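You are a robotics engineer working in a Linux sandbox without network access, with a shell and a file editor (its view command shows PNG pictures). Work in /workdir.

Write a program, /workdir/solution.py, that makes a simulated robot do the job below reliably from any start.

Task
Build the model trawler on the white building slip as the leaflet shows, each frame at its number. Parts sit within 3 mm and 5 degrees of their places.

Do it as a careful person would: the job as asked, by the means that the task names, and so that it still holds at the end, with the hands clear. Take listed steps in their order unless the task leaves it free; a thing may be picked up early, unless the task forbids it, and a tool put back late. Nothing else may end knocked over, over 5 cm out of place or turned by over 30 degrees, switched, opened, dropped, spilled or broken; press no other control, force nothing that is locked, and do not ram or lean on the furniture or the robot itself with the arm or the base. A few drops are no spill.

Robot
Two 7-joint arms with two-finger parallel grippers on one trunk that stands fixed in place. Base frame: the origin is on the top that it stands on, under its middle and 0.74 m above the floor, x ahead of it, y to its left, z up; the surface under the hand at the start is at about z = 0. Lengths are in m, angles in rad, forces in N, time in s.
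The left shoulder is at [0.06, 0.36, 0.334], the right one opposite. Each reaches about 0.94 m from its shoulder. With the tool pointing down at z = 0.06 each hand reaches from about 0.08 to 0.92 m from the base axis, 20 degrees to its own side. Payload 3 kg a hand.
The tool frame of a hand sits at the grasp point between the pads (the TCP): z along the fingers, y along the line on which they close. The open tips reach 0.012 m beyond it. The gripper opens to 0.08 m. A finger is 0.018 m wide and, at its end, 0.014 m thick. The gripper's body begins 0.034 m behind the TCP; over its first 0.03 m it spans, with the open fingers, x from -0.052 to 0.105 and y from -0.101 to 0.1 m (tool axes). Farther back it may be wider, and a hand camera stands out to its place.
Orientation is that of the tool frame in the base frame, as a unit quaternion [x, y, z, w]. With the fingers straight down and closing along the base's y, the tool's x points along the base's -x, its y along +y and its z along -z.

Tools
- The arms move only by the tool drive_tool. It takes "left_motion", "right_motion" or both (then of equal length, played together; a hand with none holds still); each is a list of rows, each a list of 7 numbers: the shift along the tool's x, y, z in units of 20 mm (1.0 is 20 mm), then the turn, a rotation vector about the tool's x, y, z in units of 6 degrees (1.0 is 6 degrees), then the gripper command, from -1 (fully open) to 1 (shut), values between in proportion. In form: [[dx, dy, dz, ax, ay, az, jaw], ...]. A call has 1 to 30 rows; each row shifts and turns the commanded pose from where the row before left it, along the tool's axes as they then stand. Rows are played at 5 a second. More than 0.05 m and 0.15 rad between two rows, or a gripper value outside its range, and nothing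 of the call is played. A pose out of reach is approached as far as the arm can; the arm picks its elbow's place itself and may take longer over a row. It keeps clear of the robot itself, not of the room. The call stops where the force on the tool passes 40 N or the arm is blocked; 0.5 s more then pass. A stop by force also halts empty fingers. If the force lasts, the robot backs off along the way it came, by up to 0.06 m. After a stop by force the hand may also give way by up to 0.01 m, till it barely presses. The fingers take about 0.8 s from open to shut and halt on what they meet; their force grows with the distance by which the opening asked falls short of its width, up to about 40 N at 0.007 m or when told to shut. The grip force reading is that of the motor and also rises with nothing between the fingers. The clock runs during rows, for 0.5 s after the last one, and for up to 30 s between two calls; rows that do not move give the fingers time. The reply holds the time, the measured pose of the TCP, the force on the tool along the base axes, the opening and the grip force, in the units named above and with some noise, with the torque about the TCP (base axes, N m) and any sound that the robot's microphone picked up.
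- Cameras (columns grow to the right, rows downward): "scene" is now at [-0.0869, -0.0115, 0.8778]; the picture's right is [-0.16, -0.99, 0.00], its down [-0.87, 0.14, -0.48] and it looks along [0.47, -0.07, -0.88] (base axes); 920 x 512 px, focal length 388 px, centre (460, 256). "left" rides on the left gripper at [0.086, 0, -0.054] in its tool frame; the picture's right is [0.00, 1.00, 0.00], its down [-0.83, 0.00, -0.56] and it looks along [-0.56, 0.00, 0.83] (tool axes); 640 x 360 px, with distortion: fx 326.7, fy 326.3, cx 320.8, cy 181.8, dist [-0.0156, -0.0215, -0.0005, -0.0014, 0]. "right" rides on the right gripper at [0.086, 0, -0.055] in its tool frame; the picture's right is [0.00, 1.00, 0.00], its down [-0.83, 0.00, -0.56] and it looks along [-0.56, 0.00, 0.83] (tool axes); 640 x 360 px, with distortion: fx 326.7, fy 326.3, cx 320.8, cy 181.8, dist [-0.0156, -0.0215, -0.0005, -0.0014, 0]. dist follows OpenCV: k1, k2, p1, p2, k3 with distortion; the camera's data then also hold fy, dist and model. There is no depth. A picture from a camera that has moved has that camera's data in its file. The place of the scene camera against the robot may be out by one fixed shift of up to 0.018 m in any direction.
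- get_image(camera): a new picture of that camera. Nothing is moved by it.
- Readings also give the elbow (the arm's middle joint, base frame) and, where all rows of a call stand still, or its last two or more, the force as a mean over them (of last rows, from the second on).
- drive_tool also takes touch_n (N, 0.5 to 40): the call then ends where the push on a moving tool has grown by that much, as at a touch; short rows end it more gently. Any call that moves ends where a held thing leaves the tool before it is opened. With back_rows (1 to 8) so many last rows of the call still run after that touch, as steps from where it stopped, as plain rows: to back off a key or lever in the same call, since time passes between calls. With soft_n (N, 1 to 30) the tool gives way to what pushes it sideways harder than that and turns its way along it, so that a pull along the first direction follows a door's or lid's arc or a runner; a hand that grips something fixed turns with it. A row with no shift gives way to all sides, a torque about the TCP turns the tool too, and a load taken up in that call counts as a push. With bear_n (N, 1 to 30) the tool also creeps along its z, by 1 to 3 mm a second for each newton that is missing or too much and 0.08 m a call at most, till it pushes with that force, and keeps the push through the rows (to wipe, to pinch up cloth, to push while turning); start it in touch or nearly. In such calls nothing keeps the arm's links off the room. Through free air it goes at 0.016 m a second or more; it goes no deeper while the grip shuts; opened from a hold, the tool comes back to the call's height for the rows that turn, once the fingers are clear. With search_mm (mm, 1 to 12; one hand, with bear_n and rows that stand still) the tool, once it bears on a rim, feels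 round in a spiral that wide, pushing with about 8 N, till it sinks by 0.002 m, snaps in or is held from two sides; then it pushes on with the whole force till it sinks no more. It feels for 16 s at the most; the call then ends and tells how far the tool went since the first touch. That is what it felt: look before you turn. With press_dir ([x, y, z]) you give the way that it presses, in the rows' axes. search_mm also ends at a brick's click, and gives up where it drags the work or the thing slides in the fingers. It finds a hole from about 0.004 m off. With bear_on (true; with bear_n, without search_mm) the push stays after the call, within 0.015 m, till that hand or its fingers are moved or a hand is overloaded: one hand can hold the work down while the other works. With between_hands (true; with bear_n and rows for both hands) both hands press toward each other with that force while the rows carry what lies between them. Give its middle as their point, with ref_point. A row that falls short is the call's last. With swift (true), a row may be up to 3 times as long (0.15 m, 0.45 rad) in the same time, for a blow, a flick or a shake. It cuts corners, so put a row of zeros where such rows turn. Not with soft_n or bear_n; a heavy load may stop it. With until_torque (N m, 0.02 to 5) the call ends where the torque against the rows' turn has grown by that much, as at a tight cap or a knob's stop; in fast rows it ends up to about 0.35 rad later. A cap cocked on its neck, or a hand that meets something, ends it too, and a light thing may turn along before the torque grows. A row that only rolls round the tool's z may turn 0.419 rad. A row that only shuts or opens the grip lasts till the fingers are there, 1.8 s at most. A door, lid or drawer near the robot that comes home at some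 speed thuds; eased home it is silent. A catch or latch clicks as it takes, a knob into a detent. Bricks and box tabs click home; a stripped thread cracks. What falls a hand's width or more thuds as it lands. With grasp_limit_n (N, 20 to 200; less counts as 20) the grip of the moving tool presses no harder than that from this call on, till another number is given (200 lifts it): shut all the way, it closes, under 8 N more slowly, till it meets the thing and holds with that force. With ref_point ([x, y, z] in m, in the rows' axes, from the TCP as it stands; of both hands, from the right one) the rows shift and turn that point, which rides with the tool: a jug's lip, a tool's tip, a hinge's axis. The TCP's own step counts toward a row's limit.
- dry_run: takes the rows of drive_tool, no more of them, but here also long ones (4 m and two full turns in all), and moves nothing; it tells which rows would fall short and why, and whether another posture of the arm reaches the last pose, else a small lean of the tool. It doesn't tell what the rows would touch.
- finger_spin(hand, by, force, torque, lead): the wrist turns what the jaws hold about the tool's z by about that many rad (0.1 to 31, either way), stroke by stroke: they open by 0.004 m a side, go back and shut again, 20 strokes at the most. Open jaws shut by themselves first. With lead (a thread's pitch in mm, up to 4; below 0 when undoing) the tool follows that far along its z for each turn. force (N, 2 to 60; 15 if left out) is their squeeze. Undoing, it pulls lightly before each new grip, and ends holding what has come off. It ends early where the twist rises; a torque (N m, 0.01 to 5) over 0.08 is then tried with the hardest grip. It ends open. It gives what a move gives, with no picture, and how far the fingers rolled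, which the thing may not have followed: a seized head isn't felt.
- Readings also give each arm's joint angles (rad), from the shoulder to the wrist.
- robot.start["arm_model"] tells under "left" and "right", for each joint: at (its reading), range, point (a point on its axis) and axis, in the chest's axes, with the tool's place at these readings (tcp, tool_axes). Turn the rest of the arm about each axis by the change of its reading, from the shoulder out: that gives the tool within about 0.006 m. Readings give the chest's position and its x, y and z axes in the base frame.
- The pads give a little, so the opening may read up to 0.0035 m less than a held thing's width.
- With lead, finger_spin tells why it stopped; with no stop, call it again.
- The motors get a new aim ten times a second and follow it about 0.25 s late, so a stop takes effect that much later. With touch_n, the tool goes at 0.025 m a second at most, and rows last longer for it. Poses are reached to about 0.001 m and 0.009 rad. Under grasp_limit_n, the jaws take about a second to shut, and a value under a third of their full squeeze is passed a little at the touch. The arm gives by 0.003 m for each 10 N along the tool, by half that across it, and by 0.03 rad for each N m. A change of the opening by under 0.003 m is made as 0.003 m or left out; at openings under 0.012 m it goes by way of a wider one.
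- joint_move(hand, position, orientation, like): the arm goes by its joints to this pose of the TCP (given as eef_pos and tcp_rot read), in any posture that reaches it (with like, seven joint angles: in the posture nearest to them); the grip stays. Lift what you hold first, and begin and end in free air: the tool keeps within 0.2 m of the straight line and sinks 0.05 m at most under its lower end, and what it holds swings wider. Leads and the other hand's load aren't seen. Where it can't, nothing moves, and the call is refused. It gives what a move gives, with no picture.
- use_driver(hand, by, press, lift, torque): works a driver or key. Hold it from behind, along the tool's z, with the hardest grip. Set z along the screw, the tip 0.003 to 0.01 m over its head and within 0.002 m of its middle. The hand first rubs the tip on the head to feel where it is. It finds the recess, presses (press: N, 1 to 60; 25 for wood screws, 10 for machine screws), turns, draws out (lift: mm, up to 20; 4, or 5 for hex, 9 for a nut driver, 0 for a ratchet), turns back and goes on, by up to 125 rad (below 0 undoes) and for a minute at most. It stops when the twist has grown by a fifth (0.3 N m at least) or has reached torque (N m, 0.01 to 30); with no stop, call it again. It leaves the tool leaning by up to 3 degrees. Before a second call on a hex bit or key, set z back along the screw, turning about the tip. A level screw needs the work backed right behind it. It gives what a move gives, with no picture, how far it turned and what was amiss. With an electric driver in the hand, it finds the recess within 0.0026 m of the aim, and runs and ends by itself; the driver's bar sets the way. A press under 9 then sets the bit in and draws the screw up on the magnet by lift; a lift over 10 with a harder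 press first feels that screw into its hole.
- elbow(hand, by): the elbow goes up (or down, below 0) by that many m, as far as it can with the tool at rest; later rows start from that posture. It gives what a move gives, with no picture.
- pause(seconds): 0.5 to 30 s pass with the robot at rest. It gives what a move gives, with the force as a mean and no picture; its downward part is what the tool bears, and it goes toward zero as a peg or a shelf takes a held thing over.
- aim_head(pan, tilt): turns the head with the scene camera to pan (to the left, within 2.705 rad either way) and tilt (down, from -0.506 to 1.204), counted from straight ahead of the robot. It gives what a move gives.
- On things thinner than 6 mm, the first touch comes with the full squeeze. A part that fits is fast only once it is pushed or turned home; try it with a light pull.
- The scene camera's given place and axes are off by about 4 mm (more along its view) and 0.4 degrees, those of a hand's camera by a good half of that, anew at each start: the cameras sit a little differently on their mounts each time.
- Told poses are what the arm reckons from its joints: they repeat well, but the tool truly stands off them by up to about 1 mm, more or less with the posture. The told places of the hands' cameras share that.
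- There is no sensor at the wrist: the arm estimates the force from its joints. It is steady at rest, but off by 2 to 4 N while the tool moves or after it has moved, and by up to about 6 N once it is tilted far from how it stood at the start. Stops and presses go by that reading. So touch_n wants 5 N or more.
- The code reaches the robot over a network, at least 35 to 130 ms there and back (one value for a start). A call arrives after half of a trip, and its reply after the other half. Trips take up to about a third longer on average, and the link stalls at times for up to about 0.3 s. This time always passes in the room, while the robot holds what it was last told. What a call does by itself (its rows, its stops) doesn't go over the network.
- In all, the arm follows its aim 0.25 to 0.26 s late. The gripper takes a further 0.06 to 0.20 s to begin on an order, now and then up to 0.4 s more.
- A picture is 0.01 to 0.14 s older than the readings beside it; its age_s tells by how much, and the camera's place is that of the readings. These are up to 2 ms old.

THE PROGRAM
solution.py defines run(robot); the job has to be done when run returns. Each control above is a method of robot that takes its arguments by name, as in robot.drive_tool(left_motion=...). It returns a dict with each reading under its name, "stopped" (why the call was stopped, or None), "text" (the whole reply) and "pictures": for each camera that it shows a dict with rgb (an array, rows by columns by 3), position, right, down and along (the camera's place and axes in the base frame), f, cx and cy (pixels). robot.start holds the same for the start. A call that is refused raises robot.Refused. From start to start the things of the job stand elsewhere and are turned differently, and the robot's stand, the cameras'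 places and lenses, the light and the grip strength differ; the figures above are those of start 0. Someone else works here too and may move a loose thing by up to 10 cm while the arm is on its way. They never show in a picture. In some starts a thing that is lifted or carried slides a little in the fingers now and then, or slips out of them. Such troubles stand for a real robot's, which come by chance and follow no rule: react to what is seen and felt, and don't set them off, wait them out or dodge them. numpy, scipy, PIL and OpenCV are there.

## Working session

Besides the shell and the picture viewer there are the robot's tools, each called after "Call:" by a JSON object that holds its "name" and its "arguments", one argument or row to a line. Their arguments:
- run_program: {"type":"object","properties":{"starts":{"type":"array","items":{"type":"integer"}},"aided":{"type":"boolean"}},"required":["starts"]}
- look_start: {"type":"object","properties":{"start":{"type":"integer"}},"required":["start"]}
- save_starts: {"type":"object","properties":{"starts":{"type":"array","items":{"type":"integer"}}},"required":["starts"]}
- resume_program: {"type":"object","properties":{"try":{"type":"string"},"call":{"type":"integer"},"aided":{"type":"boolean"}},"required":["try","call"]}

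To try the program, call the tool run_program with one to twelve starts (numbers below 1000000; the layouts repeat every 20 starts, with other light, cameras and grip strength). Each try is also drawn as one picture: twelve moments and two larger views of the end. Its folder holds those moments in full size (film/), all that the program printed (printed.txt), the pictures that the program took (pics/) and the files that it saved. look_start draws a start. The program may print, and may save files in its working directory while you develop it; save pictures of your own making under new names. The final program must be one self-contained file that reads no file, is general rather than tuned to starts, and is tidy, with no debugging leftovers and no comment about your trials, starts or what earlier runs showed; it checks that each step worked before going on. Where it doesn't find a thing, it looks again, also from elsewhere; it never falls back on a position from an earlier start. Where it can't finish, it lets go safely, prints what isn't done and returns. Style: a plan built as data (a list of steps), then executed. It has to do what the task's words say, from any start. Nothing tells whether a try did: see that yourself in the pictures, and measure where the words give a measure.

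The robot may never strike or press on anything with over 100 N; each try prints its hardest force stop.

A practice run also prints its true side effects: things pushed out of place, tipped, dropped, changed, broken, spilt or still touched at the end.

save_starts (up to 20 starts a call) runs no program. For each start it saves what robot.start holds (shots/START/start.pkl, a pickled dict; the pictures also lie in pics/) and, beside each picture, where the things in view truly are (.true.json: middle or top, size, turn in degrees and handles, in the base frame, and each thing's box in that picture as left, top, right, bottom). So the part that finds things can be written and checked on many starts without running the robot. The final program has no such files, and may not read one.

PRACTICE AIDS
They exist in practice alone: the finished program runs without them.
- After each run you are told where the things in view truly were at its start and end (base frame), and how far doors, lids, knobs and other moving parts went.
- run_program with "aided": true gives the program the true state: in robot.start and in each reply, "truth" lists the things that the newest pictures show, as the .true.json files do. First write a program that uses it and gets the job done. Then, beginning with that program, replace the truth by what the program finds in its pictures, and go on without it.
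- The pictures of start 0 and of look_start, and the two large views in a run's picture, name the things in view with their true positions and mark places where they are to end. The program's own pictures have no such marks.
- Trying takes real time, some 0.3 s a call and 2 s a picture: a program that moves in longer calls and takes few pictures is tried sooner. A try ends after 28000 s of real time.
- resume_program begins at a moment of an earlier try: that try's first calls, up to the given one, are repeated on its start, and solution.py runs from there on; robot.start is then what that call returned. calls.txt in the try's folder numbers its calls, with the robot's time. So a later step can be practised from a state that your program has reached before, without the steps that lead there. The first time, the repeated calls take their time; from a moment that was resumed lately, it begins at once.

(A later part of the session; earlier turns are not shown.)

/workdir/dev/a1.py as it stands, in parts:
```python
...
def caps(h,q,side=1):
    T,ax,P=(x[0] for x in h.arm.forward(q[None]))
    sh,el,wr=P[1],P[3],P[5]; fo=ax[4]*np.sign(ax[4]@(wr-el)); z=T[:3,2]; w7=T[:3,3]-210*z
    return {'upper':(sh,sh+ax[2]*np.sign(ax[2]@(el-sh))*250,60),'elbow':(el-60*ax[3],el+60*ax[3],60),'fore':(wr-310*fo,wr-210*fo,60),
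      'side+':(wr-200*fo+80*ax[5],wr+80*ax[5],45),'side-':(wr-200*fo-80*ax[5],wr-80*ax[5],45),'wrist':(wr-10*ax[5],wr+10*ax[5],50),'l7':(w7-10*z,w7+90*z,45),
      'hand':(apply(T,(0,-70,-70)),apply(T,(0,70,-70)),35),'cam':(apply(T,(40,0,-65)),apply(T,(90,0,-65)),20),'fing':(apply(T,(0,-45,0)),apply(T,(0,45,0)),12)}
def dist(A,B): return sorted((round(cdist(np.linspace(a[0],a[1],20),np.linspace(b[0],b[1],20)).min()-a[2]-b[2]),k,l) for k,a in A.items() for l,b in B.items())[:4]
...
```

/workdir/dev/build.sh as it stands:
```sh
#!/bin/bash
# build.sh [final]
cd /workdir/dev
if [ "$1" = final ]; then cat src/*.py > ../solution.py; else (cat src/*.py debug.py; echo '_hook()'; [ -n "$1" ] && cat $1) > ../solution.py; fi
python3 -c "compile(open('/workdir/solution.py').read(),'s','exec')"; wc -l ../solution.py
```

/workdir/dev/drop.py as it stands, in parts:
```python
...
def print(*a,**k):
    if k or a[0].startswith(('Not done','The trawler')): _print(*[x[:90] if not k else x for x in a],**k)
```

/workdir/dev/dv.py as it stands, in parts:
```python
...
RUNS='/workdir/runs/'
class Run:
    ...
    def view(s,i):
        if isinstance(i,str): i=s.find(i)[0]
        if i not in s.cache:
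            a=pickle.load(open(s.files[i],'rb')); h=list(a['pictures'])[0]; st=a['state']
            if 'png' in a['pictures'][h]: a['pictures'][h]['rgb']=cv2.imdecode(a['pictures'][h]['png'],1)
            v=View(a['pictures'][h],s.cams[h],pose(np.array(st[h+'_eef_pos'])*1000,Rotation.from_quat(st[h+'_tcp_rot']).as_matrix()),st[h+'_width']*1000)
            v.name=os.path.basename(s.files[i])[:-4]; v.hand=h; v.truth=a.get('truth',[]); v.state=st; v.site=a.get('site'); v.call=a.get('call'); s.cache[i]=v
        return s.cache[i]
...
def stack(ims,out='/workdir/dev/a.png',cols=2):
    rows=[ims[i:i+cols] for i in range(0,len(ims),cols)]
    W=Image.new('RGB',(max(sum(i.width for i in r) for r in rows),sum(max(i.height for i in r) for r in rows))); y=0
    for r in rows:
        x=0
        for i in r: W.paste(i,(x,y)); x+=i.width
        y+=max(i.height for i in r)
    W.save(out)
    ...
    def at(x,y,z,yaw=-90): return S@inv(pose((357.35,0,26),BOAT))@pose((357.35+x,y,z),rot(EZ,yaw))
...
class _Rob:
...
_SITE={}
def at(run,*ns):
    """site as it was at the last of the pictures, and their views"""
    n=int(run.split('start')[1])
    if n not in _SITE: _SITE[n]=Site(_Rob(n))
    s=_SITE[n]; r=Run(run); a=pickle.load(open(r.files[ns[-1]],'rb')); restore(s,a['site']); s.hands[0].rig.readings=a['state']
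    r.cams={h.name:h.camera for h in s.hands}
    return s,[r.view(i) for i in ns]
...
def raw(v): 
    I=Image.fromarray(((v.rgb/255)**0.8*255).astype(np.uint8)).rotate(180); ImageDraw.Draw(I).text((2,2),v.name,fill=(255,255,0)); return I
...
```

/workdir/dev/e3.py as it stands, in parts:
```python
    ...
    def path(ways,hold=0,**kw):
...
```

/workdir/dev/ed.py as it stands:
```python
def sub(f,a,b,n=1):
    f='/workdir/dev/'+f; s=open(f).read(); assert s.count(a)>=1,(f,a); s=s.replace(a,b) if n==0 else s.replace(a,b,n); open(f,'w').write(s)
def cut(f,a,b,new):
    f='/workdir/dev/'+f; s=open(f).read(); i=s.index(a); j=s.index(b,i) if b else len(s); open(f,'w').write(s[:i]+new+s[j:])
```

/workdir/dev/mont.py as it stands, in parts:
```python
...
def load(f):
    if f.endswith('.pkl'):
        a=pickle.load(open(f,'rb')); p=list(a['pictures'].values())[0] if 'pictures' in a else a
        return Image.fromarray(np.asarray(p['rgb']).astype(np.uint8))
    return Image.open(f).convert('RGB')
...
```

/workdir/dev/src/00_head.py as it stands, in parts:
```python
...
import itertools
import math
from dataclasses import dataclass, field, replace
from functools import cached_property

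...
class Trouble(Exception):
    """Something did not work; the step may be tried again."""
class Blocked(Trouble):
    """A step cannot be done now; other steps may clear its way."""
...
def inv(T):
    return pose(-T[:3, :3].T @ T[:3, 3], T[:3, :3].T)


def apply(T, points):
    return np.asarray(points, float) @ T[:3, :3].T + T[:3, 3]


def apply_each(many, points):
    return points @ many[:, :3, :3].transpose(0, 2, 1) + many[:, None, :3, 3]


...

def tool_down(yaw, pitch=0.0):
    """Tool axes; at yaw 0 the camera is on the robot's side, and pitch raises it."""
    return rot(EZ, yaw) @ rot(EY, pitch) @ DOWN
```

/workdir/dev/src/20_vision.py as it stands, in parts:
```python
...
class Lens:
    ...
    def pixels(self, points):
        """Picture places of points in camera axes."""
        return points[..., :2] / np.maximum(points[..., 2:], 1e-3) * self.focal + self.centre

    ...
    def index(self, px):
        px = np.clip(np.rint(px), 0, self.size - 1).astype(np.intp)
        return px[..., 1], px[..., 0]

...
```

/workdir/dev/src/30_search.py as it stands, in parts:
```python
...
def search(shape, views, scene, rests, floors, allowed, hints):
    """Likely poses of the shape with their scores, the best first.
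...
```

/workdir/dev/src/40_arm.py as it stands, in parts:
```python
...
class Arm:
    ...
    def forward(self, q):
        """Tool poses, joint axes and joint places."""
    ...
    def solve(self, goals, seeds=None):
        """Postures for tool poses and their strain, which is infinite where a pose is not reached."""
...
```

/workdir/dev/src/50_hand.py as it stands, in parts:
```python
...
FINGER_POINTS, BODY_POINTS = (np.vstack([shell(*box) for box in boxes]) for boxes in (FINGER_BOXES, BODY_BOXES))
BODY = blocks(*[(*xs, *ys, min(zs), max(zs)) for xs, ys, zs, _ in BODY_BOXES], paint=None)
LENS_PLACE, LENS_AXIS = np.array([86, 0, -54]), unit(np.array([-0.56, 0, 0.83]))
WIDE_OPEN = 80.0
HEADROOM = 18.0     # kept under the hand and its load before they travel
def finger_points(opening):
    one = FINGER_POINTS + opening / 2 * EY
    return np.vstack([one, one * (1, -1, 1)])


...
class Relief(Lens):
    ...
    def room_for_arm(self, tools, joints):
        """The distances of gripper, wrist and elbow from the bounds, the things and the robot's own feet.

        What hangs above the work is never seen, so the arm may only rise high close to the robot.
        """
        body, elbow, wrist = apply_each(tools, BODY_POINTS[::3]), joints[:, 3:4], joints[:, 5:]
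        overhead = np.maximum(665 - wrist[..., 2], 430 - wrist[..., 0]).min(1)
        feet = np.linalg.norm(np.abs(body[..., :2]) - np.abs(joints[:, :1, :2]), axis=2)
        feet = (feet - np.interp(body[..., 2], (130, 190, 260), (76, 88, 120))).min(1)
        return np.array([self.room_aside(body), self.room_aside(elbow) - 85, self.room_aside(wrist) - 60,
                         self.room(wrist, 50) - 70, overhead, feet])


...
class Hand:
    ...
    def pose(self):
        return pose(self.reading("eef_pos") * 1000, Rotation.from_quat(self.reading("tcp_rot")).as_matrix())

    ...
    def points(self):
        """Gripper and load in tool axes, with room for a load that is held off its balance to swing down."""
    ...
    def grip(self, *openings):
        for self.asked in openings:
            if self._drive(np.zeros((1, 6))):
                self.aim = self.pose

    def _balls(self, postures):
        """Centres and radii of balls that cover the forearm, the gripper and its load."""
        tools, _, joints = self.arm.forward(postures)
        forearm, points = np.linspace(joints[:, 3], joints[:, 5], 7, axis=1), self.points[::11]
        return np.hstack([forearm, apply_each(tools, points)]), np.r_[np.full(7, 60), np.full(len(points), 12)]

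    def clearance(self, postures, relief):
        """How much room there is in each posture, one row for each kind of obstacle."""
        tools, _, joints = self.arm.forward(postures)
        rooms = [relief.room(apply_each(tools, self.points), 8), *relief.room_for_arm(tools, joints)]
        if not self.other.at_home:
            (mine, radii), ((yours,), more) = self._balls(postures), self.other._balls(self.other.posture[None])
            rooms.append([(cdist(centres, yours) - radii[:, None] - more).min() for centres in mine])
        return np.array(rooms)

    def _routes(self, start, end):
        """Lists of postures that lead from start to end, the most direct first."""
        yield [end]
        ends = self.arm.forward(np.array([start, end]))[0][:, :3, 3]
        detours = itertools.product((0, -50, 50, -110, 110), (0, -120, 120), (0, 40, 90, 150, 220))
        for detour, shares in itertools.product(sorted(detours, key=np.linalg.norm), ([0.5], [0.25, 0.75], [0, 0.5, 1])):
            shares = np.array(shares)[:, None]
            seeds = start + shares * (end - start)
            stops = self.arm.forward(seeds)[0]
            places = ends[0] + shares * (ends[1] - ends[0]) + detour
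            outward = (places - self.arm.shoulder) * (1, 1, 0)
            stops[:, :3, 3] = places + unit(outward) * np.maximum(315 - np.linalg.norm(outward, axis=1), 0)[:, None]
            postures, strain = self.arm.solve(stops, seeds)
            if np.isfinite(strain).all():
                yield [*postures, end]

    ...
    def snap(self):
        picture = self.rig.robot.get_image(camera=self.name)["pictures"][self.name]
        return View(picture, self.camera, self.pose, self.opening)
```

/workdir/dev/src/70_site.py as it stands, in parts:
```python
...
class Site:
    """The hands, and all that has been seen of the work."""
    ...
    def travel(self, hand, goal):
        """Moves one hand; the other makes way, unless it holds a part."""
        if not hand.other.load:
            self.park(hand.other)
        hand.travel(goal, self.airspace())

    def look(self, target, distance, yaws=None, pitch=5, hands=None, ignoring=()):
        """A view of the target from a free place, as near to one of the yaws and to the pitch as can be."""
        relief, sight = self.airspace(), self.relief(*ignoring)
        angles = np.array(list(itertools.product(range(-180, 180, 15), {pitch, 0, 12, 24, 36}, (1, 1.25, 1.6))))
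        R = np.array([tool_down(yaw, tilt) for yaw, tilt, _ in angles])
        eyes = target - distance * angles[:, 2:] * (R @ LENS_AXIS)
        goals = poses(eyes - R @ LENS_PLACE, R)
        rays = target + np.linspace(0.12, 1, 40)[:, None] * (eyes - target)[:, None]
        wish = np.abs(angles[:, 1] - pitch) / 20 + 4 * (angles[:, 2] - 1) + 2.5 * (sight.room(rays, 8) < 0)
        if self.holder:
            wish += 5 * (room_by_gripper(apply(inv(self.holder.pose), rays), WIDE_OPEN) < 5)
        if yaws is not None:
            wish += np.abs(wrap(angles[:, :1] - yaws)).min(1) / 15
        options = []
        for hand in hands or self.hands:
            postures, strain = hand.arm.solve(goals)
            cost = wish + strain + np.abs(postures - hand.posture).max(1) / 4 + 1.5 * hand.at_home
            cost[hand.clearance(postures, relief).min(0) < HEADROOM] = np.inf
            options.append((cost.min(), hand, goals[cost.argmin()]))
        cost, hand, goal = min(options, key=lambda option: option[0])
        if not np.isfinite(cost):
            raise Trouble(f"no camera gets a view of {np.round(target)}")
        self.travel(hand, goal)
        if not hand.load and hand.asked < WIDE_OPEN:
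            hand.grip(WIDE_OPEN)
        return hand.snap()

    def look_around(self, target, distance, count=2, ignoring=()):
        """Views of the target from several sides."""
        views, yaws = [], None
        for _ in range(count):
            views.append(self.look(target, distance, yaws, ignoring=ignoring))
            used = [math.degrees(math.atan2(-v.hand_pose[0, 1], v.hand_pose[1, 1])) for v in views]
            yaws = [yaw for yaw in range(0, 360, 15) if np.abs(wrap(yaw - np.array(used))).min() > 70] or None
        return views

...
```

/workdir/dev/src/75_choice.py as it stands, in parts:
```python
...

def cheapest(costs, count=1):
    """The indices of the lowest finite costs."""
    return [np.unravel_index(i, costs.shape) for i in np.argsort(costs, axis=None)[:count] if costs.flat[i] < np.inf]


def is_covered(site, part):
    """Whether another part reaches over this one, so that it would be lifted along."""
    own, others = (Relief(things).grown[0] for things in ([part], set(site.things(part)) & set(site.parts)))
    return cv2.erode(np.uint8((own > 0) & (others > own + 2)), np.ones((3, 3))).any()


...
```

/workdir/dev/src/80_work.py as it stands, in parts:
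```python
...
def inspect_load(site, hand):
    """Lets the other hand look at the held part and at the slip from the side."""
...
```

Call:
{"name": "run_program", "arguments": {
  "starts": [1011,1019],
  "aided": true
}}

```text
start 1011: the program crashed; ended at 8 s after 5 calls; force stops 0; side effects: none; picture: runs/031_start1011/film.png
truly, at the start (base frame, m): plywood keel middle [0.269, 0.082, 0.044], turned -90.0 degrees; hull frame middle [0.357, 0.36, 0.042], turned 0.0 degrees; hull frame middle [0.297, -0.18, 0.038], turned 0.0 degrees; hull frame middle [0.477, 0.36, 0.036], turned 0.0 degrees; hull frame middle [0.417, -0.18, 0.036], turned 0.0 degrees; hull frame middle [0.297, 0.36, 0.036], turned 0.0 degrees; hull frame middle [0.357, -0.18, 0.036], turned 0.0 degrees; hull frame middle [0.417, 0.36, 0.037], turned 0.0 degrees; brown stringer middle [0.217, 0.225, 0.02], turned -90.0 degrees; brown stringer middle [0.217, -0.045, 0.02], turned -90.0 degrees; aft deck middle [0.475, 0.19, 0.031], turned -90.0 degrees; fore deck middle [0.475, -0.009, 0.02], turned -90.0 degrees; trawler wheelhouse middle [0.51, -0.305, 0.025], turned -107.0 degrees; trawler mast middle [0.487, -0.225, 0.055], turned -90.0 degrees; leaflet middle [0.649, 0.097, 0.133], turned -90.0 degrees; building slip middle [0.357, 0.1, 0.023], turned -90.0 degrees
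truly, at the end (base frame, m): plywood keel middle [0.269, 0.082, 0.044], turned -90.0 degrees; hull frame middle [0.357, 0.36, 0.042], turned 0.0 degrees; hull frame middle [0.297, -0.18, 0.038], turned 0.0 degrees; hull frame middle [0.477, 0.36, 0.036], turned 0.0 degrees; hull frame middle [0.417, -0.18, 0.036], turned 0.0 degrees; hull frame middle [0.297, 0.36, 0.036], turned 0.0 degrees; hull frame middle [0.357, -0.18, 0.036], turned 0.0 degrees; hull frame middle [0.417, 0.36, 0.037], turned 0.0 degrees; brown stringer middle [0.217, 0.225, 0.02], turned -90.0 degrees; brown stringer middle [0.217, -0.045, 0.02], turned -90.0 degrees; aft deck middle [0.475, 0.19, 0.031], turned -90.0 degrees; fore deck middle [0.475, -0.009, 0.02], turned -90.0 degrees; trawler wheelhouse middle [0.51, -0.305, 0.025], turned -107.0 degrees; trawler mast middle [0.487, -0.225, 0.055], turned -90.0 degrees
Traceback (most recent call last):
  File "solution.py", line 2407, in run
    print(robot.aim_head(pan=0,tilt=0.25)['stopped']); robot.get_image(camera='scene')
          ~~~~~~~~~~~~~~^^^^^^^^^^^^^^^^^
Refused: no such method

start 1019: the program crashed; ended at 7 s after 4 calls; force stops 0; side effects: none; picture: runs/031_start1019/film.png
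truly, at the start (base frame, m): plywood keel middle [0.269, -0.117, 0.044], turned -90.0 degrees; hull frame middle [0.357, 0.16, 0.042], turned 0.0 degrees; hull frame middle [0.297, -0.38, 0.038], turned 0.0 degrees; hull frame middle [0.477, 0.16, 0.036], turned 0.0 degrees; hull frame middle [0.417, -0.38, 0.036], turned 0.0 degrees; hull frame middle [0.297, 0.16, 0.036], turned 0.0 degrees; hull frame middle [0.357, -0.38, 0.036], turned 0.0 degrees; hull frame middle [0.417, 0.16, 0.037], turned 0.0 degrees; brown stringer middle [0.217, 0.025, 0.02], turned -90.0 degrees; brown stringer middle [0.217, -0.245, 0.02], turned -90.0 degrees; aft deck middle [0.475, -0.01, 0.031], turned -90.0 degrees; fore deck middle [0.475, -0.209, 0.02], turned -90.0 degrees; trawler wheelhouse middle [0.405, -0.488, 0.029], turned 103.0 degrees; trawler mast middle [0.487, -0.425, 0.055], turned -90.0 degrees; leaflet middle [0.645, -0.146, 0.133], turned -89.0 degrees; building slip middle [0.357, -0.1, 0.023], turned -90.0 degrees
truly, at the end (base frame, m): plywood keel middle [0.269, -0.117, 0.044], turned -90.0 degrees; hull frame middle [0.357, 0.16, 0.042], turned 0.0 degrees; hull frame middle [0.297, -0.38, 0.038], turned 0.0 degrees; hull frame middle [0.477, 0.16, 0.036], turned 0.0 degrees; hull frame middle [0.417, -0.38, 0.036], turned 0.0 degrees; hull frame middle [0.297, 0.16, 0.036], turned 0.0 degrees; hull frame middle [0.357, -0.38, 0.036], turned 0.0 degrees; hull frame middle [0.417, 0.16, 0.037], turned 0.0 degrees; brown stringer middle [0.217, 0.025, 0.02], turned -90.0 degrees; brown stringer middle [0.217, -0.245, 0.02], turned -90.0 degrees; aft deck middle [0.475, -0.01, 0.031], turned -90.0 degrees; fore deck middle [0.475, -0.209, 0.02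], turned -90.0 degrees; trawler wheelhouse middle [0.405, -0.488, 0.029], turned 103.0 degrees; trawler mast middle [0.487, -0.425, 0.055], turned -90.0 degrees
Traceback (most recent call last):
  File "solution.py", line 2407, in run
    print(robot.aim_head(pan=0,tilt=0.25)['stopped']); robot.get_image(camera='scene')
          ~~~~~~~~~~~~~~^^^^^^^^^^^^^^^^^
Refused: no such method
```

```bash
cd /workdir/dev && cat > /tmp/x.py <<'EOF'

def run(robot):
    site=Site(robot); h=site.hands[0]
    for p,yaw in (((400,60,330),-25),((470,250,420),-5)):
        site.travel(h,pose(p,tool_down(yaw,-72))); h.snap()
EOF
./build.sh /tmp/x.py; grep -h -B2 "blocked" ../runs/009_start2/printed.txt ../runs/010_start5/printed.txt | cut -c1-200 | head
```

```text
2407 ../solution.py
#125 t=237.3 right grip z=82.4 err [371.9  49.   82.4] rot [0. 0. 0.] F [-2.5, -4.8, 2.2] M [0.0, 0.02, -0.1] w 16.1 g 0.0 stop None
f5 (array([345.,  52.,  45.]), -90.0, 30) keel (array([398., -19., 110.]), -95.0, 3)
#128 t=241.7 right travel z=170.6 err [ 19.6 142.8  78.1] rot [  0.17  -0.34 -59.15] F [-0.9, 0.2, 0.5] M [0.15, -0.09, 0.13] w 17.0 g 0.1 stop stopped in row 7 (right hand): the arm was blocked (uppe
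!!MOVED f6 (array([ 357., -180.,   36.]), 0.0, 0) (array([ 363., -206.,   36.]), -1.0, 0)
#130 t=242.8 right go z=166.1 err [ 11.6 160.5  73.6] rot [  0.08  -0.59 -54.09] F [-0.3, 0.7, 0.9] M [-0.03, -0.04, 0.01] w 17.3 g 0.0 stop stopped in row 2 (right hand): the arm was blocked (forearm
#133 t=244.8 right go z=164.5 err [ 10.7 159.6 107. ] rot [ -0.09  -0.75 -52.53] F [0.1, 0.8, 1.3] M [0.01, 0.02, -0.02] w 17.3 g 0.1 stop stopped in row 2 (right hand): the arm was blocked (forearm o
#134 t=246.0 right grip z=164.5 err [374.3 -32.3 164.5] rot [0. 0. 0.] F [0.0, 0.7, 1.9] M [-0.02, -0.01, 0.0] w 0.0 g 24.5 stop None
#135 t=247.0 right lift z=168.9 err [ -1.9   1.5 -37.6] rot [0.11 0.04 0.25] F [-0.1, -0.1, 1.3] M [0.06, -0.05, -0.06] w 0.0 g 24.2 stop stopped in row 2 (right hand): the arm was blocked (forearm on
!!DROP lift f6
!!SLID f6 drop [ 0.1 -2.   4.1] (array([ 363., -206.,   36.]), -1.0, 0) 0.0 24.2
```

Call:
{"name": "run_program", "arguments": {
  "starts": [1011,1019],
  "aided": true
}}

```text
start 1011: the program crashed; ended at 8 s after 4 calls; force stops 0; side effects: none; picture: runs/032_start1011/film.png
truly, at the start (base frame, m): plywood keel middle [0.269, 0.082, 0.044], turned -90.0 degrees; hull frame middle [0.357, 0.36, 0.042], turned 0.0 degrees; hull frame middle [0.297, -0.18, 0.038], turned 0.0 degrees; hull frame middle [0.477, 0.36, 0.036], turned 0.0 degrees; hull frame middle [0.417, -0.18, 0.036], turned 0.0 degrees; hull frame middle [0.297, 0.36, 0.036], turned 0.0 degrees; hull frame middle [0.357, -0.18, 0.036], turned 0.0 degrees; hull frame middle [0.417, 0.36, 0.037], turned 0.0 degrees; brown stringer middle [0.217, 0.225, 0.02], turned -90.0 degrees; brown stringer middle [0.217, -0.045, 0.02], turned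 -90.0 degrees; aft deck middle [0.475, 0.19, 0.031], turned -90.0 degrees; fore deck middle [0.475, -0.009, 0.02], turned -90.0 degrees; trawler wheelhouse middle [0.51, -0.305, 0.025], turned -107.0 degrees; trawler mast middle [0.487, -0.225, 0.055], turned -90.0 degrees; leaflet middle [0.649, 0.097, 0.133], turned -90.0 degrees; building slip middle [0.357, 0.1, 0.023], turned -90.0 degrees
truly, at the end (base frame, m): plywood keel middle [0.269, 0.082, 0.044], turned -90.0 degrees; hull frame middle [0.297, -0.18, 0.038], turned 0.0 degrees; hull frame middle [0.477, 0.36, 0.036], turned 0.0 degrees; hull frame middle [0.417, -0.18, 0.036], turned 0.0 degrees; hull frame middle [0.297, 0.36, 0.036], turned 0.0 degrees; hull frame middle [0.357, -0.18, 0.036], turned 0.0 degrees; brown stringer middle [0.217, 0.225, 0.02], turned -90.0 degrees; brown stringer middle [0.217, -0.045, 0.02], turned -90.0 degrees; aft deck middle [0.475, 0.19, 0.031], turned -90.0 degrees; fore deck middle [0.475, -0.009, 0.02], turned -90.0 degrees; trawler wheelhouse middle [0.51, -0.305, 0.025], turned -107.0 degrees; trawler mast middle [0.487, -0.225, 0.055], turned -90.0 degrees; building slip middle [0.357, 0.1, 0.023], turned -90.0 degrees; trawler kit board middle [0.357, 0.09, 0.025], turned -90.0 degrees; leaflet middle [0.649, 0.097, 0.133], turned -90.0 degrees
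Traceback (most recent call last):
  File "solution.py", line 2407, in run
    site.travel(h,pose(p,tool_down(yaw,-72))); h.snap()
    ~~~~~~~~~~~^^^^^^^^^^^^^^^^^^^^^^^^^^^^^^
  File "solution.py", line 1518, in travel
    hand.travel(goal, self.airspace())
    ~~~~~~~~~~~^^^^^^^^^^^^^^^^^^^^^^^
  File "solution.py", line 1220, in travel
    raise Trouble(f"the {self.name} hand cannot reach {goal[:3, 3].round()}")
<run_path>.Trouble: the left hand cannot reach [470. 250. 420.]

start 1019: the program crashed; ended at 7 s after 3 calls; force stops 0; side effects: none; picture: runs/032_start1019/film.png
truly, at the start (base frame, m): plywood keel middle [0.269, -0.117, 0.044], turned -90.0 degrees; hull frame middle [0.357, 0.16, 0.042], turned 0.0 degrees; hull frame middle [0.297, -0.38, 0.038], turned 0.0 degrees; hull frame middle [0.477, 0.16, 0.036], turned 0.0 degrees; hull frame middle [0.417, -0.38, 0.036], turned 0.0 degrees; hull frame middle [0.297, 0.16, 0.036], turned 0.0 degrees; hull frame middle [0.357, -0.38, 0.036], turned 0.0 degrees; hull frame middle [0.417, 0.16, 0.037], turned 0.0 degrees; brown stringer middle [0.217, 0.025, 0.02], turned -90.0 degrees; brown stringer middle [0.217, -0.245, 0.02], turned -90.0 degrees; aft deck middle [0.475, -0.01, 0.031], turned -90.0 degrees; fore deck middle [0.475, -0.209, 0.02], turned -90.0 degrees; trawler wheelhouse middle [0.405, -0.488, 0.029], turned 103.0 degrees; trawler mast middle [0.487, -0.425, 0.055], turned -90.0 degrees; leaflet middle [0.645, -0.146, 0.133], turned -89.0 degrees; building slip middle [0.357, -0.1, 0.023], turned -90.0 degrees
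truly, at the end (base frame, m): plywood keel middle [0.269, -0.117, 0.044], turned -90.0 degrees; hull frame middle [0.357, 0.16, 0.042], turned 0.0 degrees; hull frame middle [0.297, -0.38, 0.038], turned 0.0 degrees; hull frame middle [0.477, 0.16, 0.036], turned 0.0 degrees; hull frame middle [0.417, -0.38, 0.036], turned 0.0 degrees; hull frame middle [0.297, 0.16, 0.036], turned 0.0 degrees; hull frame middle [0.357, -0.38, 0.036], turned 0.0 degrees; hull frame middle [0.417, 0.16, 0.037], turned 0.0 degrees; brown stringer middle [0.217, 0.025, 0.02], turned -90.0 degrees; brown stringer middle [0.217, -0.245, 0.02], turned -90.0 degrees; aft deck middle [0.475, -0.01, 0.031], turned -90.0 degrees; fore deck middle [0.475, -0.209, 0.02], turned -90.0 degrees; trawler wheelhouse middle [0.405, -0.488, 0.029], turned 103.0 degrees; trawler mast middle [0.487, -0.425, 0.055], turned -90.0 degrees; building slip middle [0.357, -0.1, 0.023], turned -90.0 degrees; trawler kit board middle [0.357, -0.11, 0.025], turned -90.0 degrees
Traceback (most recent call last):
  File "solution.py", line 2407, in run
    site.travel(h,pose(p,tool_down(yaw,-72))); h.snap()
    ~~~~~~~~~~~^^^^^^^^^^^^^^^^^^^^^^^^^^^^^^
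  File "solution.py", line 1518, in travel
    hand.travel(goal, self.airspace())
    ~~~~~~~~~~~^^^^^^^^^^^^^^^^^^^^^^^
  File "solution.py", line 1220, in travel
    raise Trouble(f"the {self.name} hand cannot reach {goal[:3, 3].round()}")
<run_path>.Trouble: the left hand cannot reach [470. 250. 420.]
```

```bash
cd /workdir/dev && export OMP_NUM_THREADS=1 && cat > a3.py <<'EOF'
exec(open('dv.py').read())
ims=[]
for run in ('032_start1011','032_start1019'):
    v=Run(run).view(0); I=raw(v); d=ImageDraw.Draw(I)
    for x in (500,600,700,800):
        for z in (600,700,750,800):
            p=v.pixels(apply(inv(v.pose),[(x,y,z) for y in (-300,0)])); p=v.size-p
            if z in(700,): d.line(p.ravel().tolist(),fill=(255,0,0)); d.text(p[0].tolist(),f'{x},{z}',fill=(255,0,0))
    ims.append(I); print(v.pose[:3,3],v.pose[:3,2])
stack(ims)
EOF
python3 a3.py
```

```text
[328.9  93.2 265. ] [ 0.87 -0.4   0.28]
[328.5  93.7 265.7] [ 0.87 -0.4   0.28]
```

View /workdir/dev/a.png

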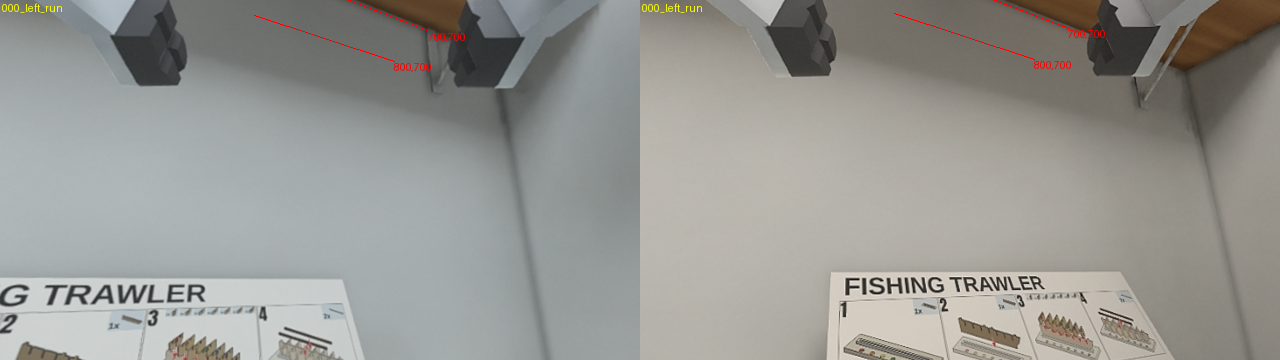

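```bash
cd /workdir/dev && grep -h "refused" ../runs/02[68]*/log.txt | sed 's/^#[0-9]* t[0-9]* //; s/[0-9]\+\.\?[0-9]*/N/g' | sort | uniq -c | sort -rn | cut -c1-300; for r in 026_start101:181 026_start116:141 028_start1011:393; do echo $r; tr -s ' ' < ../runs/${r%:*}/log.txt | awk -v b=${r#*:} '{c=substr($1,2)+0} c>=b-8&&c<=b' | grep " [jd] [lr] \|refused\|>>" | sed 's/\[ /[/g; s/ \]/]/g' | cut -c1-90 | tail -8; done; grep -c ">> inspect_load" ../runs/02[68]*/log.txt | awk -F: '{s+=$2} END{print s}'
```

```text
      3 refused joint_move was refused: it found no way there; nothing moved
026_start101:181
#173 t334 j r [335.3 114.2 197.9] err [0.4 -0. -0.4] [0. -0. -0.] F [-1.5 -0.4 -0.7] w3.5 
#174 t335 j r [374. -49.3 173.7] err [0.4 -0.6 -0.2] [-0.2 0.1 0.1] F [-1.1 1.5 0.3] w3.5 
#175 t335 >> inspect_load
#176 t338 j l [385.1 112.8 452.1] err [-0.2 -0.3 0.1] [0.1 0.1 0.] F [1.6 -1. 0.] w28.5 
#177 t340 j l [440.1 -124.2 265.4] err [0.1 0.2 -0.6] [0.2 0.3 0.1] F [-0.1 -1.5 0.4] w28.
#180 t342 refused joint_move was refused: it found no way there; nothing moved
#181 t346 d l [443. -67.7 333.6] err [-0.1 -18.9 -23.4] [-0.8 1.9 -4.5] F [4.7 -3.7 -1.6] 
#181 t346 >> set_down
026_start116:141
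#136 t253 j r [394.1 -86.5 197.6] err [0.1 -0.2 -0.3] [-0. -0. 0.2] F [0.4 0. 0.] w3.2 
#137 t256 j r [372. 39.3 173.9] err [-0.2 -0. 0.1] [0. -0.2 0.1] F [0.6 -0.4 -0.7] w3.2 
#138 t256 >> inspect_load
#139 t258 j l [383.8 157.6 492.1] err [-0.3 -0.5 0.4] [-0.2 0.2 -0.1] F [-0.2 1.3 -0.1] w2
#139 t258 refused joint_move was refused: it found no way there; nothing moved
#140 t260 d l [412.4 108.6 450.] err [-0.1 -0.3 -0.3] [-0.2 0.1 -0.3] F [-0.3 0.2 0.] w27.
#141 t261 d l [431.6 58.4 397.7] err [-9. 23.5 24.5] [0.6 -2.1 7.8] F [0.9 1. -0.3] w27.7 
#141 t261 >> set_down
028_start1011:393
#388 t663 j l [356.2 154.9 180.5] err [0.4 0.4 0.4] [0.2 0.1 0.1] F [0.9 0.9 -2.2] w39.0 
#389 t664 j l [356.2 154.9 140.5] err [0.3 0.1 -0.1] [0.2 0.1 -0.1] F [2.8 0.2 -0.7] w39.0
#390 t664 >> inspect_load
#391 t667 j r [368.1 -240.7 539.7] err [-0. -0.2 -0.2] [0. -0.1 -0.1] F [-1.6 -0.6 1.9] w7
#392 t669 j r [344.3 -22.4 341.8] err [0.6 0.3 0.2] [-0.2 -0. 0.2] F [-0.3 -1.6 2.2] w79.6
#392 t669 refused joint_move was refused: it found no way there; nothing moved
#393 t671 d r [324.4 34.1 297.] err [6.7 -17.9 14.1] [-2.3 -0.4 0.4] F [-1. -0.2 1.4] w79.
#393 t671 >> set_down
14
```

```bash
cd /workdir/dev && export OMP_NUM_THREADS=1 && grep "refused" ../runs/*/log.txt | sed 's/\/log.txt:#[0-9]* t[0-9]* / /; s/..\/runs\///' | sort | uniq -c | cut -c1-160; cat > a4.py <<'EOF'
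__name__='x'; exec(open('a1.py').read())
import re
# all two-hand snapshots: closest capsules
for f in sorted(glob.glob(RUNS+'0[12][0-9]_*/*_inspect_load.pkl')+glob.glob(RUNS+'0[12][0-9]_*/*_hand_over.pkl'))[::2]:
    run=f.split('/')[-2]; a=pickle.load(open(f,'rb')); n=int(run.split('start')[1])
    if n not in _SITE: _SITE[n]=Site(_Rob(n))
    s=_SITE[n]; s.hands[0].rig.readings=a['state']; l,r=s.hands
    d=dist(caps(l,l.posture),caps(r,r.posture))
    if d[0][0]<35: print(run,os.path.basename(f)[:-4],d[:3])
EOF
python3 a4.py | cut -c1-150
```

```text
      4 011_start5 !!TROUBLE joint_move was refused: it found no way there; nothing moved
      8 013_start13 !!TROUBLE joint_move was refused: it found no way there; nothing moved
      2 013_start17 !!TROUBLE joint_move was refused: it found no way there; nothing moved
      2 013_start2 !!TROUBLE joint_move was refused: it found no way there; nothing moved
      2 013_start4 !!TROUBLE joint_move was refused: it found no way there; nothing moved
      1 014_start2 !!TROUBLE joint_move was refused: it found no way there; nothing moved
      3 015_start38 !!TROUBLE joint_move was refused: it found no way there; nothing moved
      3 016_start44 !!TROUBLE joint_move was refused: it found no way there; nothing moved
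      5 025_start20 !!TROUBLE joint_move was refused: it found no way there; nothing moved
      1 026_start101 refused joint_move was refused: it found no way there; nothing moved
      1 026_start116 refused joint_move was refused: it found no way there; nothing moved
      1 028_start1011 refused joint_move was refused: it found no way there; nothing moved
014_start15 030_left_inspect_load [(-16, 'side-', 'side-'), (-6, 'hand', 'side-'), (7, 'fing', 'hand')]
014_start2 055_left_inspect_load [(5, 'fing', 'hand'), (45, 'hand', 'hand'), (51, 'side-', 'l7')]
015_start30 024_right_inspect_load [(7, 'hand', 'fing'), (44, 'l7', 'fing'), (46, 'hand', 'hand')]
015_start30 030_right_hand_over [(29, 'cam', 'hand'), (49, 'cam', 'l7'), (52, 'cam', 'fing')]
026_start101 037_left_inspect_load [(-14, 'side-', 'side-'), (-7, 'hand', 'side-'), (8, 'fing', 'hand')]
026_start110 026_right_inspect_load [(6, 'hand', 'fing'), (45, 'hand', 'hand'), (45, 'l7', 'fing')]
028_start1002 055_left_inspect_load [(14, 'fing', 'hand'), (51, 'fing', 'l7'), (51, 'side-', 'l7')]
028_start1007 024_right_inspect_load [(7, 'hand', 'fing'), (45, 'hand', 'hand'), (47, 'l7', 'fing')]
028_start1007 060_left_inspect_load [(-9, 'side-', 'side-'), (29, 'side-', 'fore'), (54, 'wrist', 'side-')]
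```

```bash
cd /workdir/dev && export OMP_NUM_THREADS=1 && for r in 025_start20 015_start38; do tr -s ' ' < ../runs/$r/log.txt | grep " [jd] [lr] \|refused\|>>" | grep -m1 -B3 -A1 refused | sed 's/\[ /[/g; s/ \]/]/g' | cut -c1-110; done; cat > a5.py <<'EOF'
__name__='x'; exec(open('a1.py').read())
import re
for run,call in (('026_start116',138),('028_start1011',390),('026_start101',175),('028_start1011',305),('028_start1019',256),('028_start1007',120),('028_start1002',350),('026_start110',150)):
    L=open(RUNS+run+'/log.txt').read().split('\n')
    i=min((i for i,l in enumerate(L) if '>> inspect_load' in l),key=lambda i:abs(int(L[i].split()[0][1:])-call))
    n=int([re.search(r'SNAP (\d+)',x).group(1) for x in L[:i] if 'SNAP' in x][-1])
    s,_=at(run,n); o=s.holder; h=o.other; got=[]
    Hand._swing=lambda self,P,goal: got.append(P)
    def stop(*a): raise KeyError
    Hand.snap=Hand.grip=stop; t=time.time()
    try: inspect_load(s,o)
    except KeyError: pass
    P=np.vstack(got); T=h.arm.forward(P)[0]
    f=lambda h,q:{k:v for k,v in caps(h,q).items() if k!='side-'}
    d=[dist(f(h,q),f(o,o.posture))[0] for q in P]; H=apply_each(T,np.array([(0,0,-250.)]))[:,0]
    print(run,o.load.name,len(got),'goal',T[-1,:3,3].round(),T[-1,:3,2],'dist',np.linalg.norm(apply(T[-1],LENS_PLACE)-o.pose[:3,3]).round(),'least',min(d),'end',d[-1],'shelf',np.maximum(530-H[:,0],765-H[:,2]).min().round(),'%.1fs'%(time.time()-t))
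EOF
python3 a5.py
```

```text
#237 t436 j r [313.2 -35.7 369.5] err [-0.1 -0.1 -0.2] [0. 0.1 0.1] F [-0.3 -1.1 1.4] w60.2 
#238 t438 j r [296.7 278.3 100.] err [0.3 0.5 -0.7] [-0.1 0.3 -0.2] F [-1.2 0.7 2.3] w60.2 
#250 t455 d r [297.1 276.6 142.7] err [0.1 0.1 0.4] [-0.1 0.2 0.1] F [-1. 0.3 3.2] w3.5 
#250 t455 !!TROUBLE joint_move was refused: it found no way there; nothing moved
#251 t458 d r [287.9 284. 142.7] err [0.7 -0.2 -0.3] [-0.1 -0. 0.1] F [-0.7 0.3 0.9] w3.5 
#255 t458 >> hand_over
#255 t458 >> set_down
#256 t461 j r [372.8 16.6 197.] err [-0.2 0.7 0.1] [-0.2 0.1 -0.1] F [-0.6 -0.9 -0.3] w41.0 
#256 t461 !!TROUBLE joint_move was refused: it found no way there; nothing moved
#257 t462 d r [354.1 92.4 184.2] err [-0.5 0.2 -0.3] [0.1 -0.1 0.1] F [-0.6 -2. -0.2] w41.0 
026_start116 frame 4 2 goal [438. -35. 266.] [-0.3   0.3  -0.91] dist 226.0 least (2, 'fing', 'l7') end (9, 'fing', 'hand') shelf 68.0 0.5s
028_start1011 aft deck 3 goal [282.  87. 243.] [ 0.3   0.3  -0.91] dist 232.0 least (14, 'fing', 'hand') end (14, 'fing', 'hand') shelf 185.0 0.6s
026_start101 frame 5 2 goal [ 440. -124.  265.] [-0.3   0.3  -0.91] dist 226.0 least (-5, 'fing', 'l7') end (8, 'fing', 'hand') shelf 80.0 0.4s
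028_start1011 aft deck 1 goal [458. 207. 270.] [-0.41 -0.11 -0.91] dist 228.0 least (10, 'fing', 'hand') end (10, 'fing', 'hand') shelf 41.0 0.3s
028_start1019 starboard stringer 1 goal [ 473. -169.  254.] [-0.37  0.21 -0.91] dist 293.0 least (65, 'fing', 'hand') end (65, 'fing', 'hand') shelf 36.0 0.3s
028_start1007 frame 3 2 goal [439.  56. 273.] [-0.3   0.3  -0.91] dist 225.0 least (7, 'fing', 'hand') end (7, 'fing', 'hand') shelf 91.0 0.4s
028_start1002 wheelhouse 1 goal [430. 225. 262.] [-0.3  -0.3  -0.91] dist 232.0 least (14, 'fing', 'hand') end (14, 'fing', 'hand') shelf 63.0 0.3s
026_start110 frame 3 2 goal [440.  55. 273.] [-0.3   0.3  -0.91] dist 225.0 least (7, 'fing', 'hand') end (7, 'fing', 'hand') shelf 90.0 0.3s
```

```bash
cd /workdir/dev && export OMP_NUM_THREADS=1 && cp -r src src_old5 && python3 - <<'EOF'
from ed import *
cut('src/50_hand.py','    def _balls(self','    def clearance','''    def _balls(self, postures):
        """Centres and radii of balls that cover forearm and wrist, the gripper however far it opens, and its load."""
        tools, axes, joints = self.arm.forward(postures)
        forearm, flank = np.linspace(joints[:, 3], joints[:, 5], 7, axis=1), 60 * axes[:, 5:6]
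        large = np.hstack([forearm, forearm[:, 3:] + flank, forearm[:, 3:] - flank, apply_each(tools, WRIST_HEAD)])
        small = apply_each(tools, np.vstack([self.points[::5], finger_points(WIDE_OPEN)[::15]]))
        return np.hstack([large, small]), np.r_[np.full(large.shape[1], 60), np.full(small.shape[1], 12)]

''')
sub('src/50_hand.py','LENS_PLACE, LENS_AXIS =','WRIST_HEAD = np.array([(0, 0, -250.0)])     # the middle of the housing behind the last joint\nLENS_PLACE, LENS_AXIS =')
sub('src/50_hand.py','''        body, elbow, wrist = apply_each(tools, BODY_POINTS[::3]), joints[:, 3:4], joints[:, 5:]
''','''        body, elbow = apply_each(tools, BODY_POINTS[::3]), joints[:, 3:4]
        wrist = np.hstack([joints[:, 5:], apply_each(tools, WRIST_HEAD)])
''')
EOF
python3 a5.py
```

```text
026_start116 frame 4 3 goal [474. 150. 296.] [-0.3  -0.3  -0.91] dist 285.0 least (64, 'fing', 'l7') end (68, 'fing', 'hand') shelf 136.0 0.9s
028_start1011 aft deck 3 goal [467.  50. 274.] [-0.3   0.3  -0.91] dist 292.0 least (73, 'fing', 'hand') end (73, 'fing', 'hand') shelf 147.0 1.0s
026_start101 frame 5 3 goal [476.  61. 296.] [-0.3  -0.3  -0.91] dist 285.0 least (67, 'fing', 'hand') end (67, 'fing', 'hand') shelf 140.0 0.9sTraceback (most recent call last):
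  File "/workdir/dev/a5.py", line 11, in <module>
    try: inspect_load(s,o)
         ~~~~~~~~~~~~^^^^^
  File "/workdir/dev/src/80_work.py", line 125, in inspect_load
    views = [site.look(target, 240, [closing + angle for angle in angles], -25, [hand.other]), hand.snap()]
             ~~~~~~~~~^^^^^^^^^^^^^^^^^^^^^^^^^^^^^^^^^^^^^^^^^^^^^^^^^^^^^^^^^^^^^^^^^^^^^^^
  File "/workdir/dev/src/70_site.py", line 95, in look
    self.travel(hand, goal)
    ~~~~~~~~~~~^^^^^^^^^^^^
  File "/workdir/dev/src/70_site.py", line 71, in travel
    hand.travel(goal, self.airspace())
    ~~~~~~~~~~~^^^^^^^^^^^^^^^^^^^^^^^
  File "/workdir/dev/src/50_hand.py", line 251, in travel
    raise Trouble(f"the {self.name} hand has no clear way")
x.Trouble: the left hand has no clear way
```

```bash
cd /workdir/dev && export OMP_NUM_THREADS=1 && python3 - <<'EOF'
from ed import *
sub('src/50_hand.py','(0, 0, -250.0)','(0, 0, -230.0)')
sub('src/50_hand.py','''        detours = itertools.product((0, -50, 50, -110, 110), (0, -120, 120), (0, 40, 90, 150, 220))
        for detour, shares in itertools.product(sorted(detours, key=np.linalg.norm), ([0.5], [0.25, 0.75], [0, 0.5, 1])):
''','''        detours = sorted(itertools.product((0, -50, 50, -110, 110), (0, -120, 120), (0, 40, 90, -90, 150, 220)),
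                         key=np.linalg.norm)
        for detour, shares in itertools.product(detours, ([0.5], [0.25, 0.75], [0, 0.5, 1])):
''')
sub('src/50_hand.py','raise Trouble(f"the {self.name} hand has no clear way")','raise Blocked(f"the {self.name} hand has no clear way")')
cut('src/70_site.py','        options = []\n        for hand in hands or self.hands:','    def look_around','''        hands, costs = hands or self.hands, []
        for hand in hands:
            postures, strain = hand.arm.solve(goals)
            strain[hand.clearance(postures, relief).min(0) < HEADROOM] = np.inf
            costs.append(wish + strain + np.abs(postures - hand.posture).max(1) / 4 + 1.5 * hand.at_home)
        for h, i in cheapest(np.array(costs), 6):
            with suppress(Blocked):
                self.travel(hands[h], goals[i])
                if not hands[h].load and hands[h].asked < WIDE_OPEN:
                    hands[h].grip(WIDE_OPEN)
                return hands[h].snap()
        raise Trouble(f"no camera gets a view of {np.round(target)}")

''')
sub('src/00_head.py','import math\n','import math\nfrom contextlib import suppress\n')
s=open('src/75_choice.py').read(); i=s.index('def cheapest'); j=s.index('def is_covered'); ch=s[i:j]; open('src/75_choice.py','w').write(s[:i]+s[j:])
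sub('src/00_head.py','def tool_down',ch+'def tool_down')
EOF
python3 a5.py
```

```text
026_start116 frame 4 4 goal [474. 150. 296.] [-0.3  -0.3  -0.91] dist 285.0 least (38, 'fing', 'hand') end (68, 'fing', 'hand') shelf 103.0 0.6s
028_start1011 aft deck 2 goal [467.  50. 274.] [-0.3   0.3  -0.91] dist 292.0 least (73, 'fing', 'hand') end (73, 'fing', 'hand') shelf 100.0 0.6s
026_start101 frame 5 4 goal [476.  61. 296.] [-0.3  -0.3  -0.91] dist 285.0 least (37, 'fing', 'hand') end (67, 'fing', 'hand') shelf 101.0 0.6s
028_start1011 aft deck 2 goal [508. 220. 301.] [-0.41 -0.11 -0.91] dist 288.0 least (70, 'fing', 'hand') end (70, 'fing', 'hand') shelf 107.0 3.1s
028_start1019 starboard stringer 2 goal [ 473. -169.  254.] [-0.37  0.21 -0.91] dist 293.0 least (65, 'fing', 'hand') end (65, 'fing', 'hand') shelf 100.0 0.5s
028_start1007 frame 3 3 goal [476.  19. 304.] [-0.3   0.3  -0.91] dist 285.0 least (67, 'fing', 'hand') end (67, 'fing', 'hand') shelf 100.0 0.8s
028_start1002 wheelhouse 2 goal [491. 229. 293.] [-0.37 -0.21 -0.91] dist 292.0 least (64, 'fing', 'hand') end (64, 'fing', 'hand') shelf 116.0 0.9s
026_start110 frame 3 3 goal [477.  19. 304.] [-0.3   0.3  -0.91] dist 285.0 least (67, 'fing', 'hand') end (67, 'fing', 'hand') shelf 100.0 0.8s
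```

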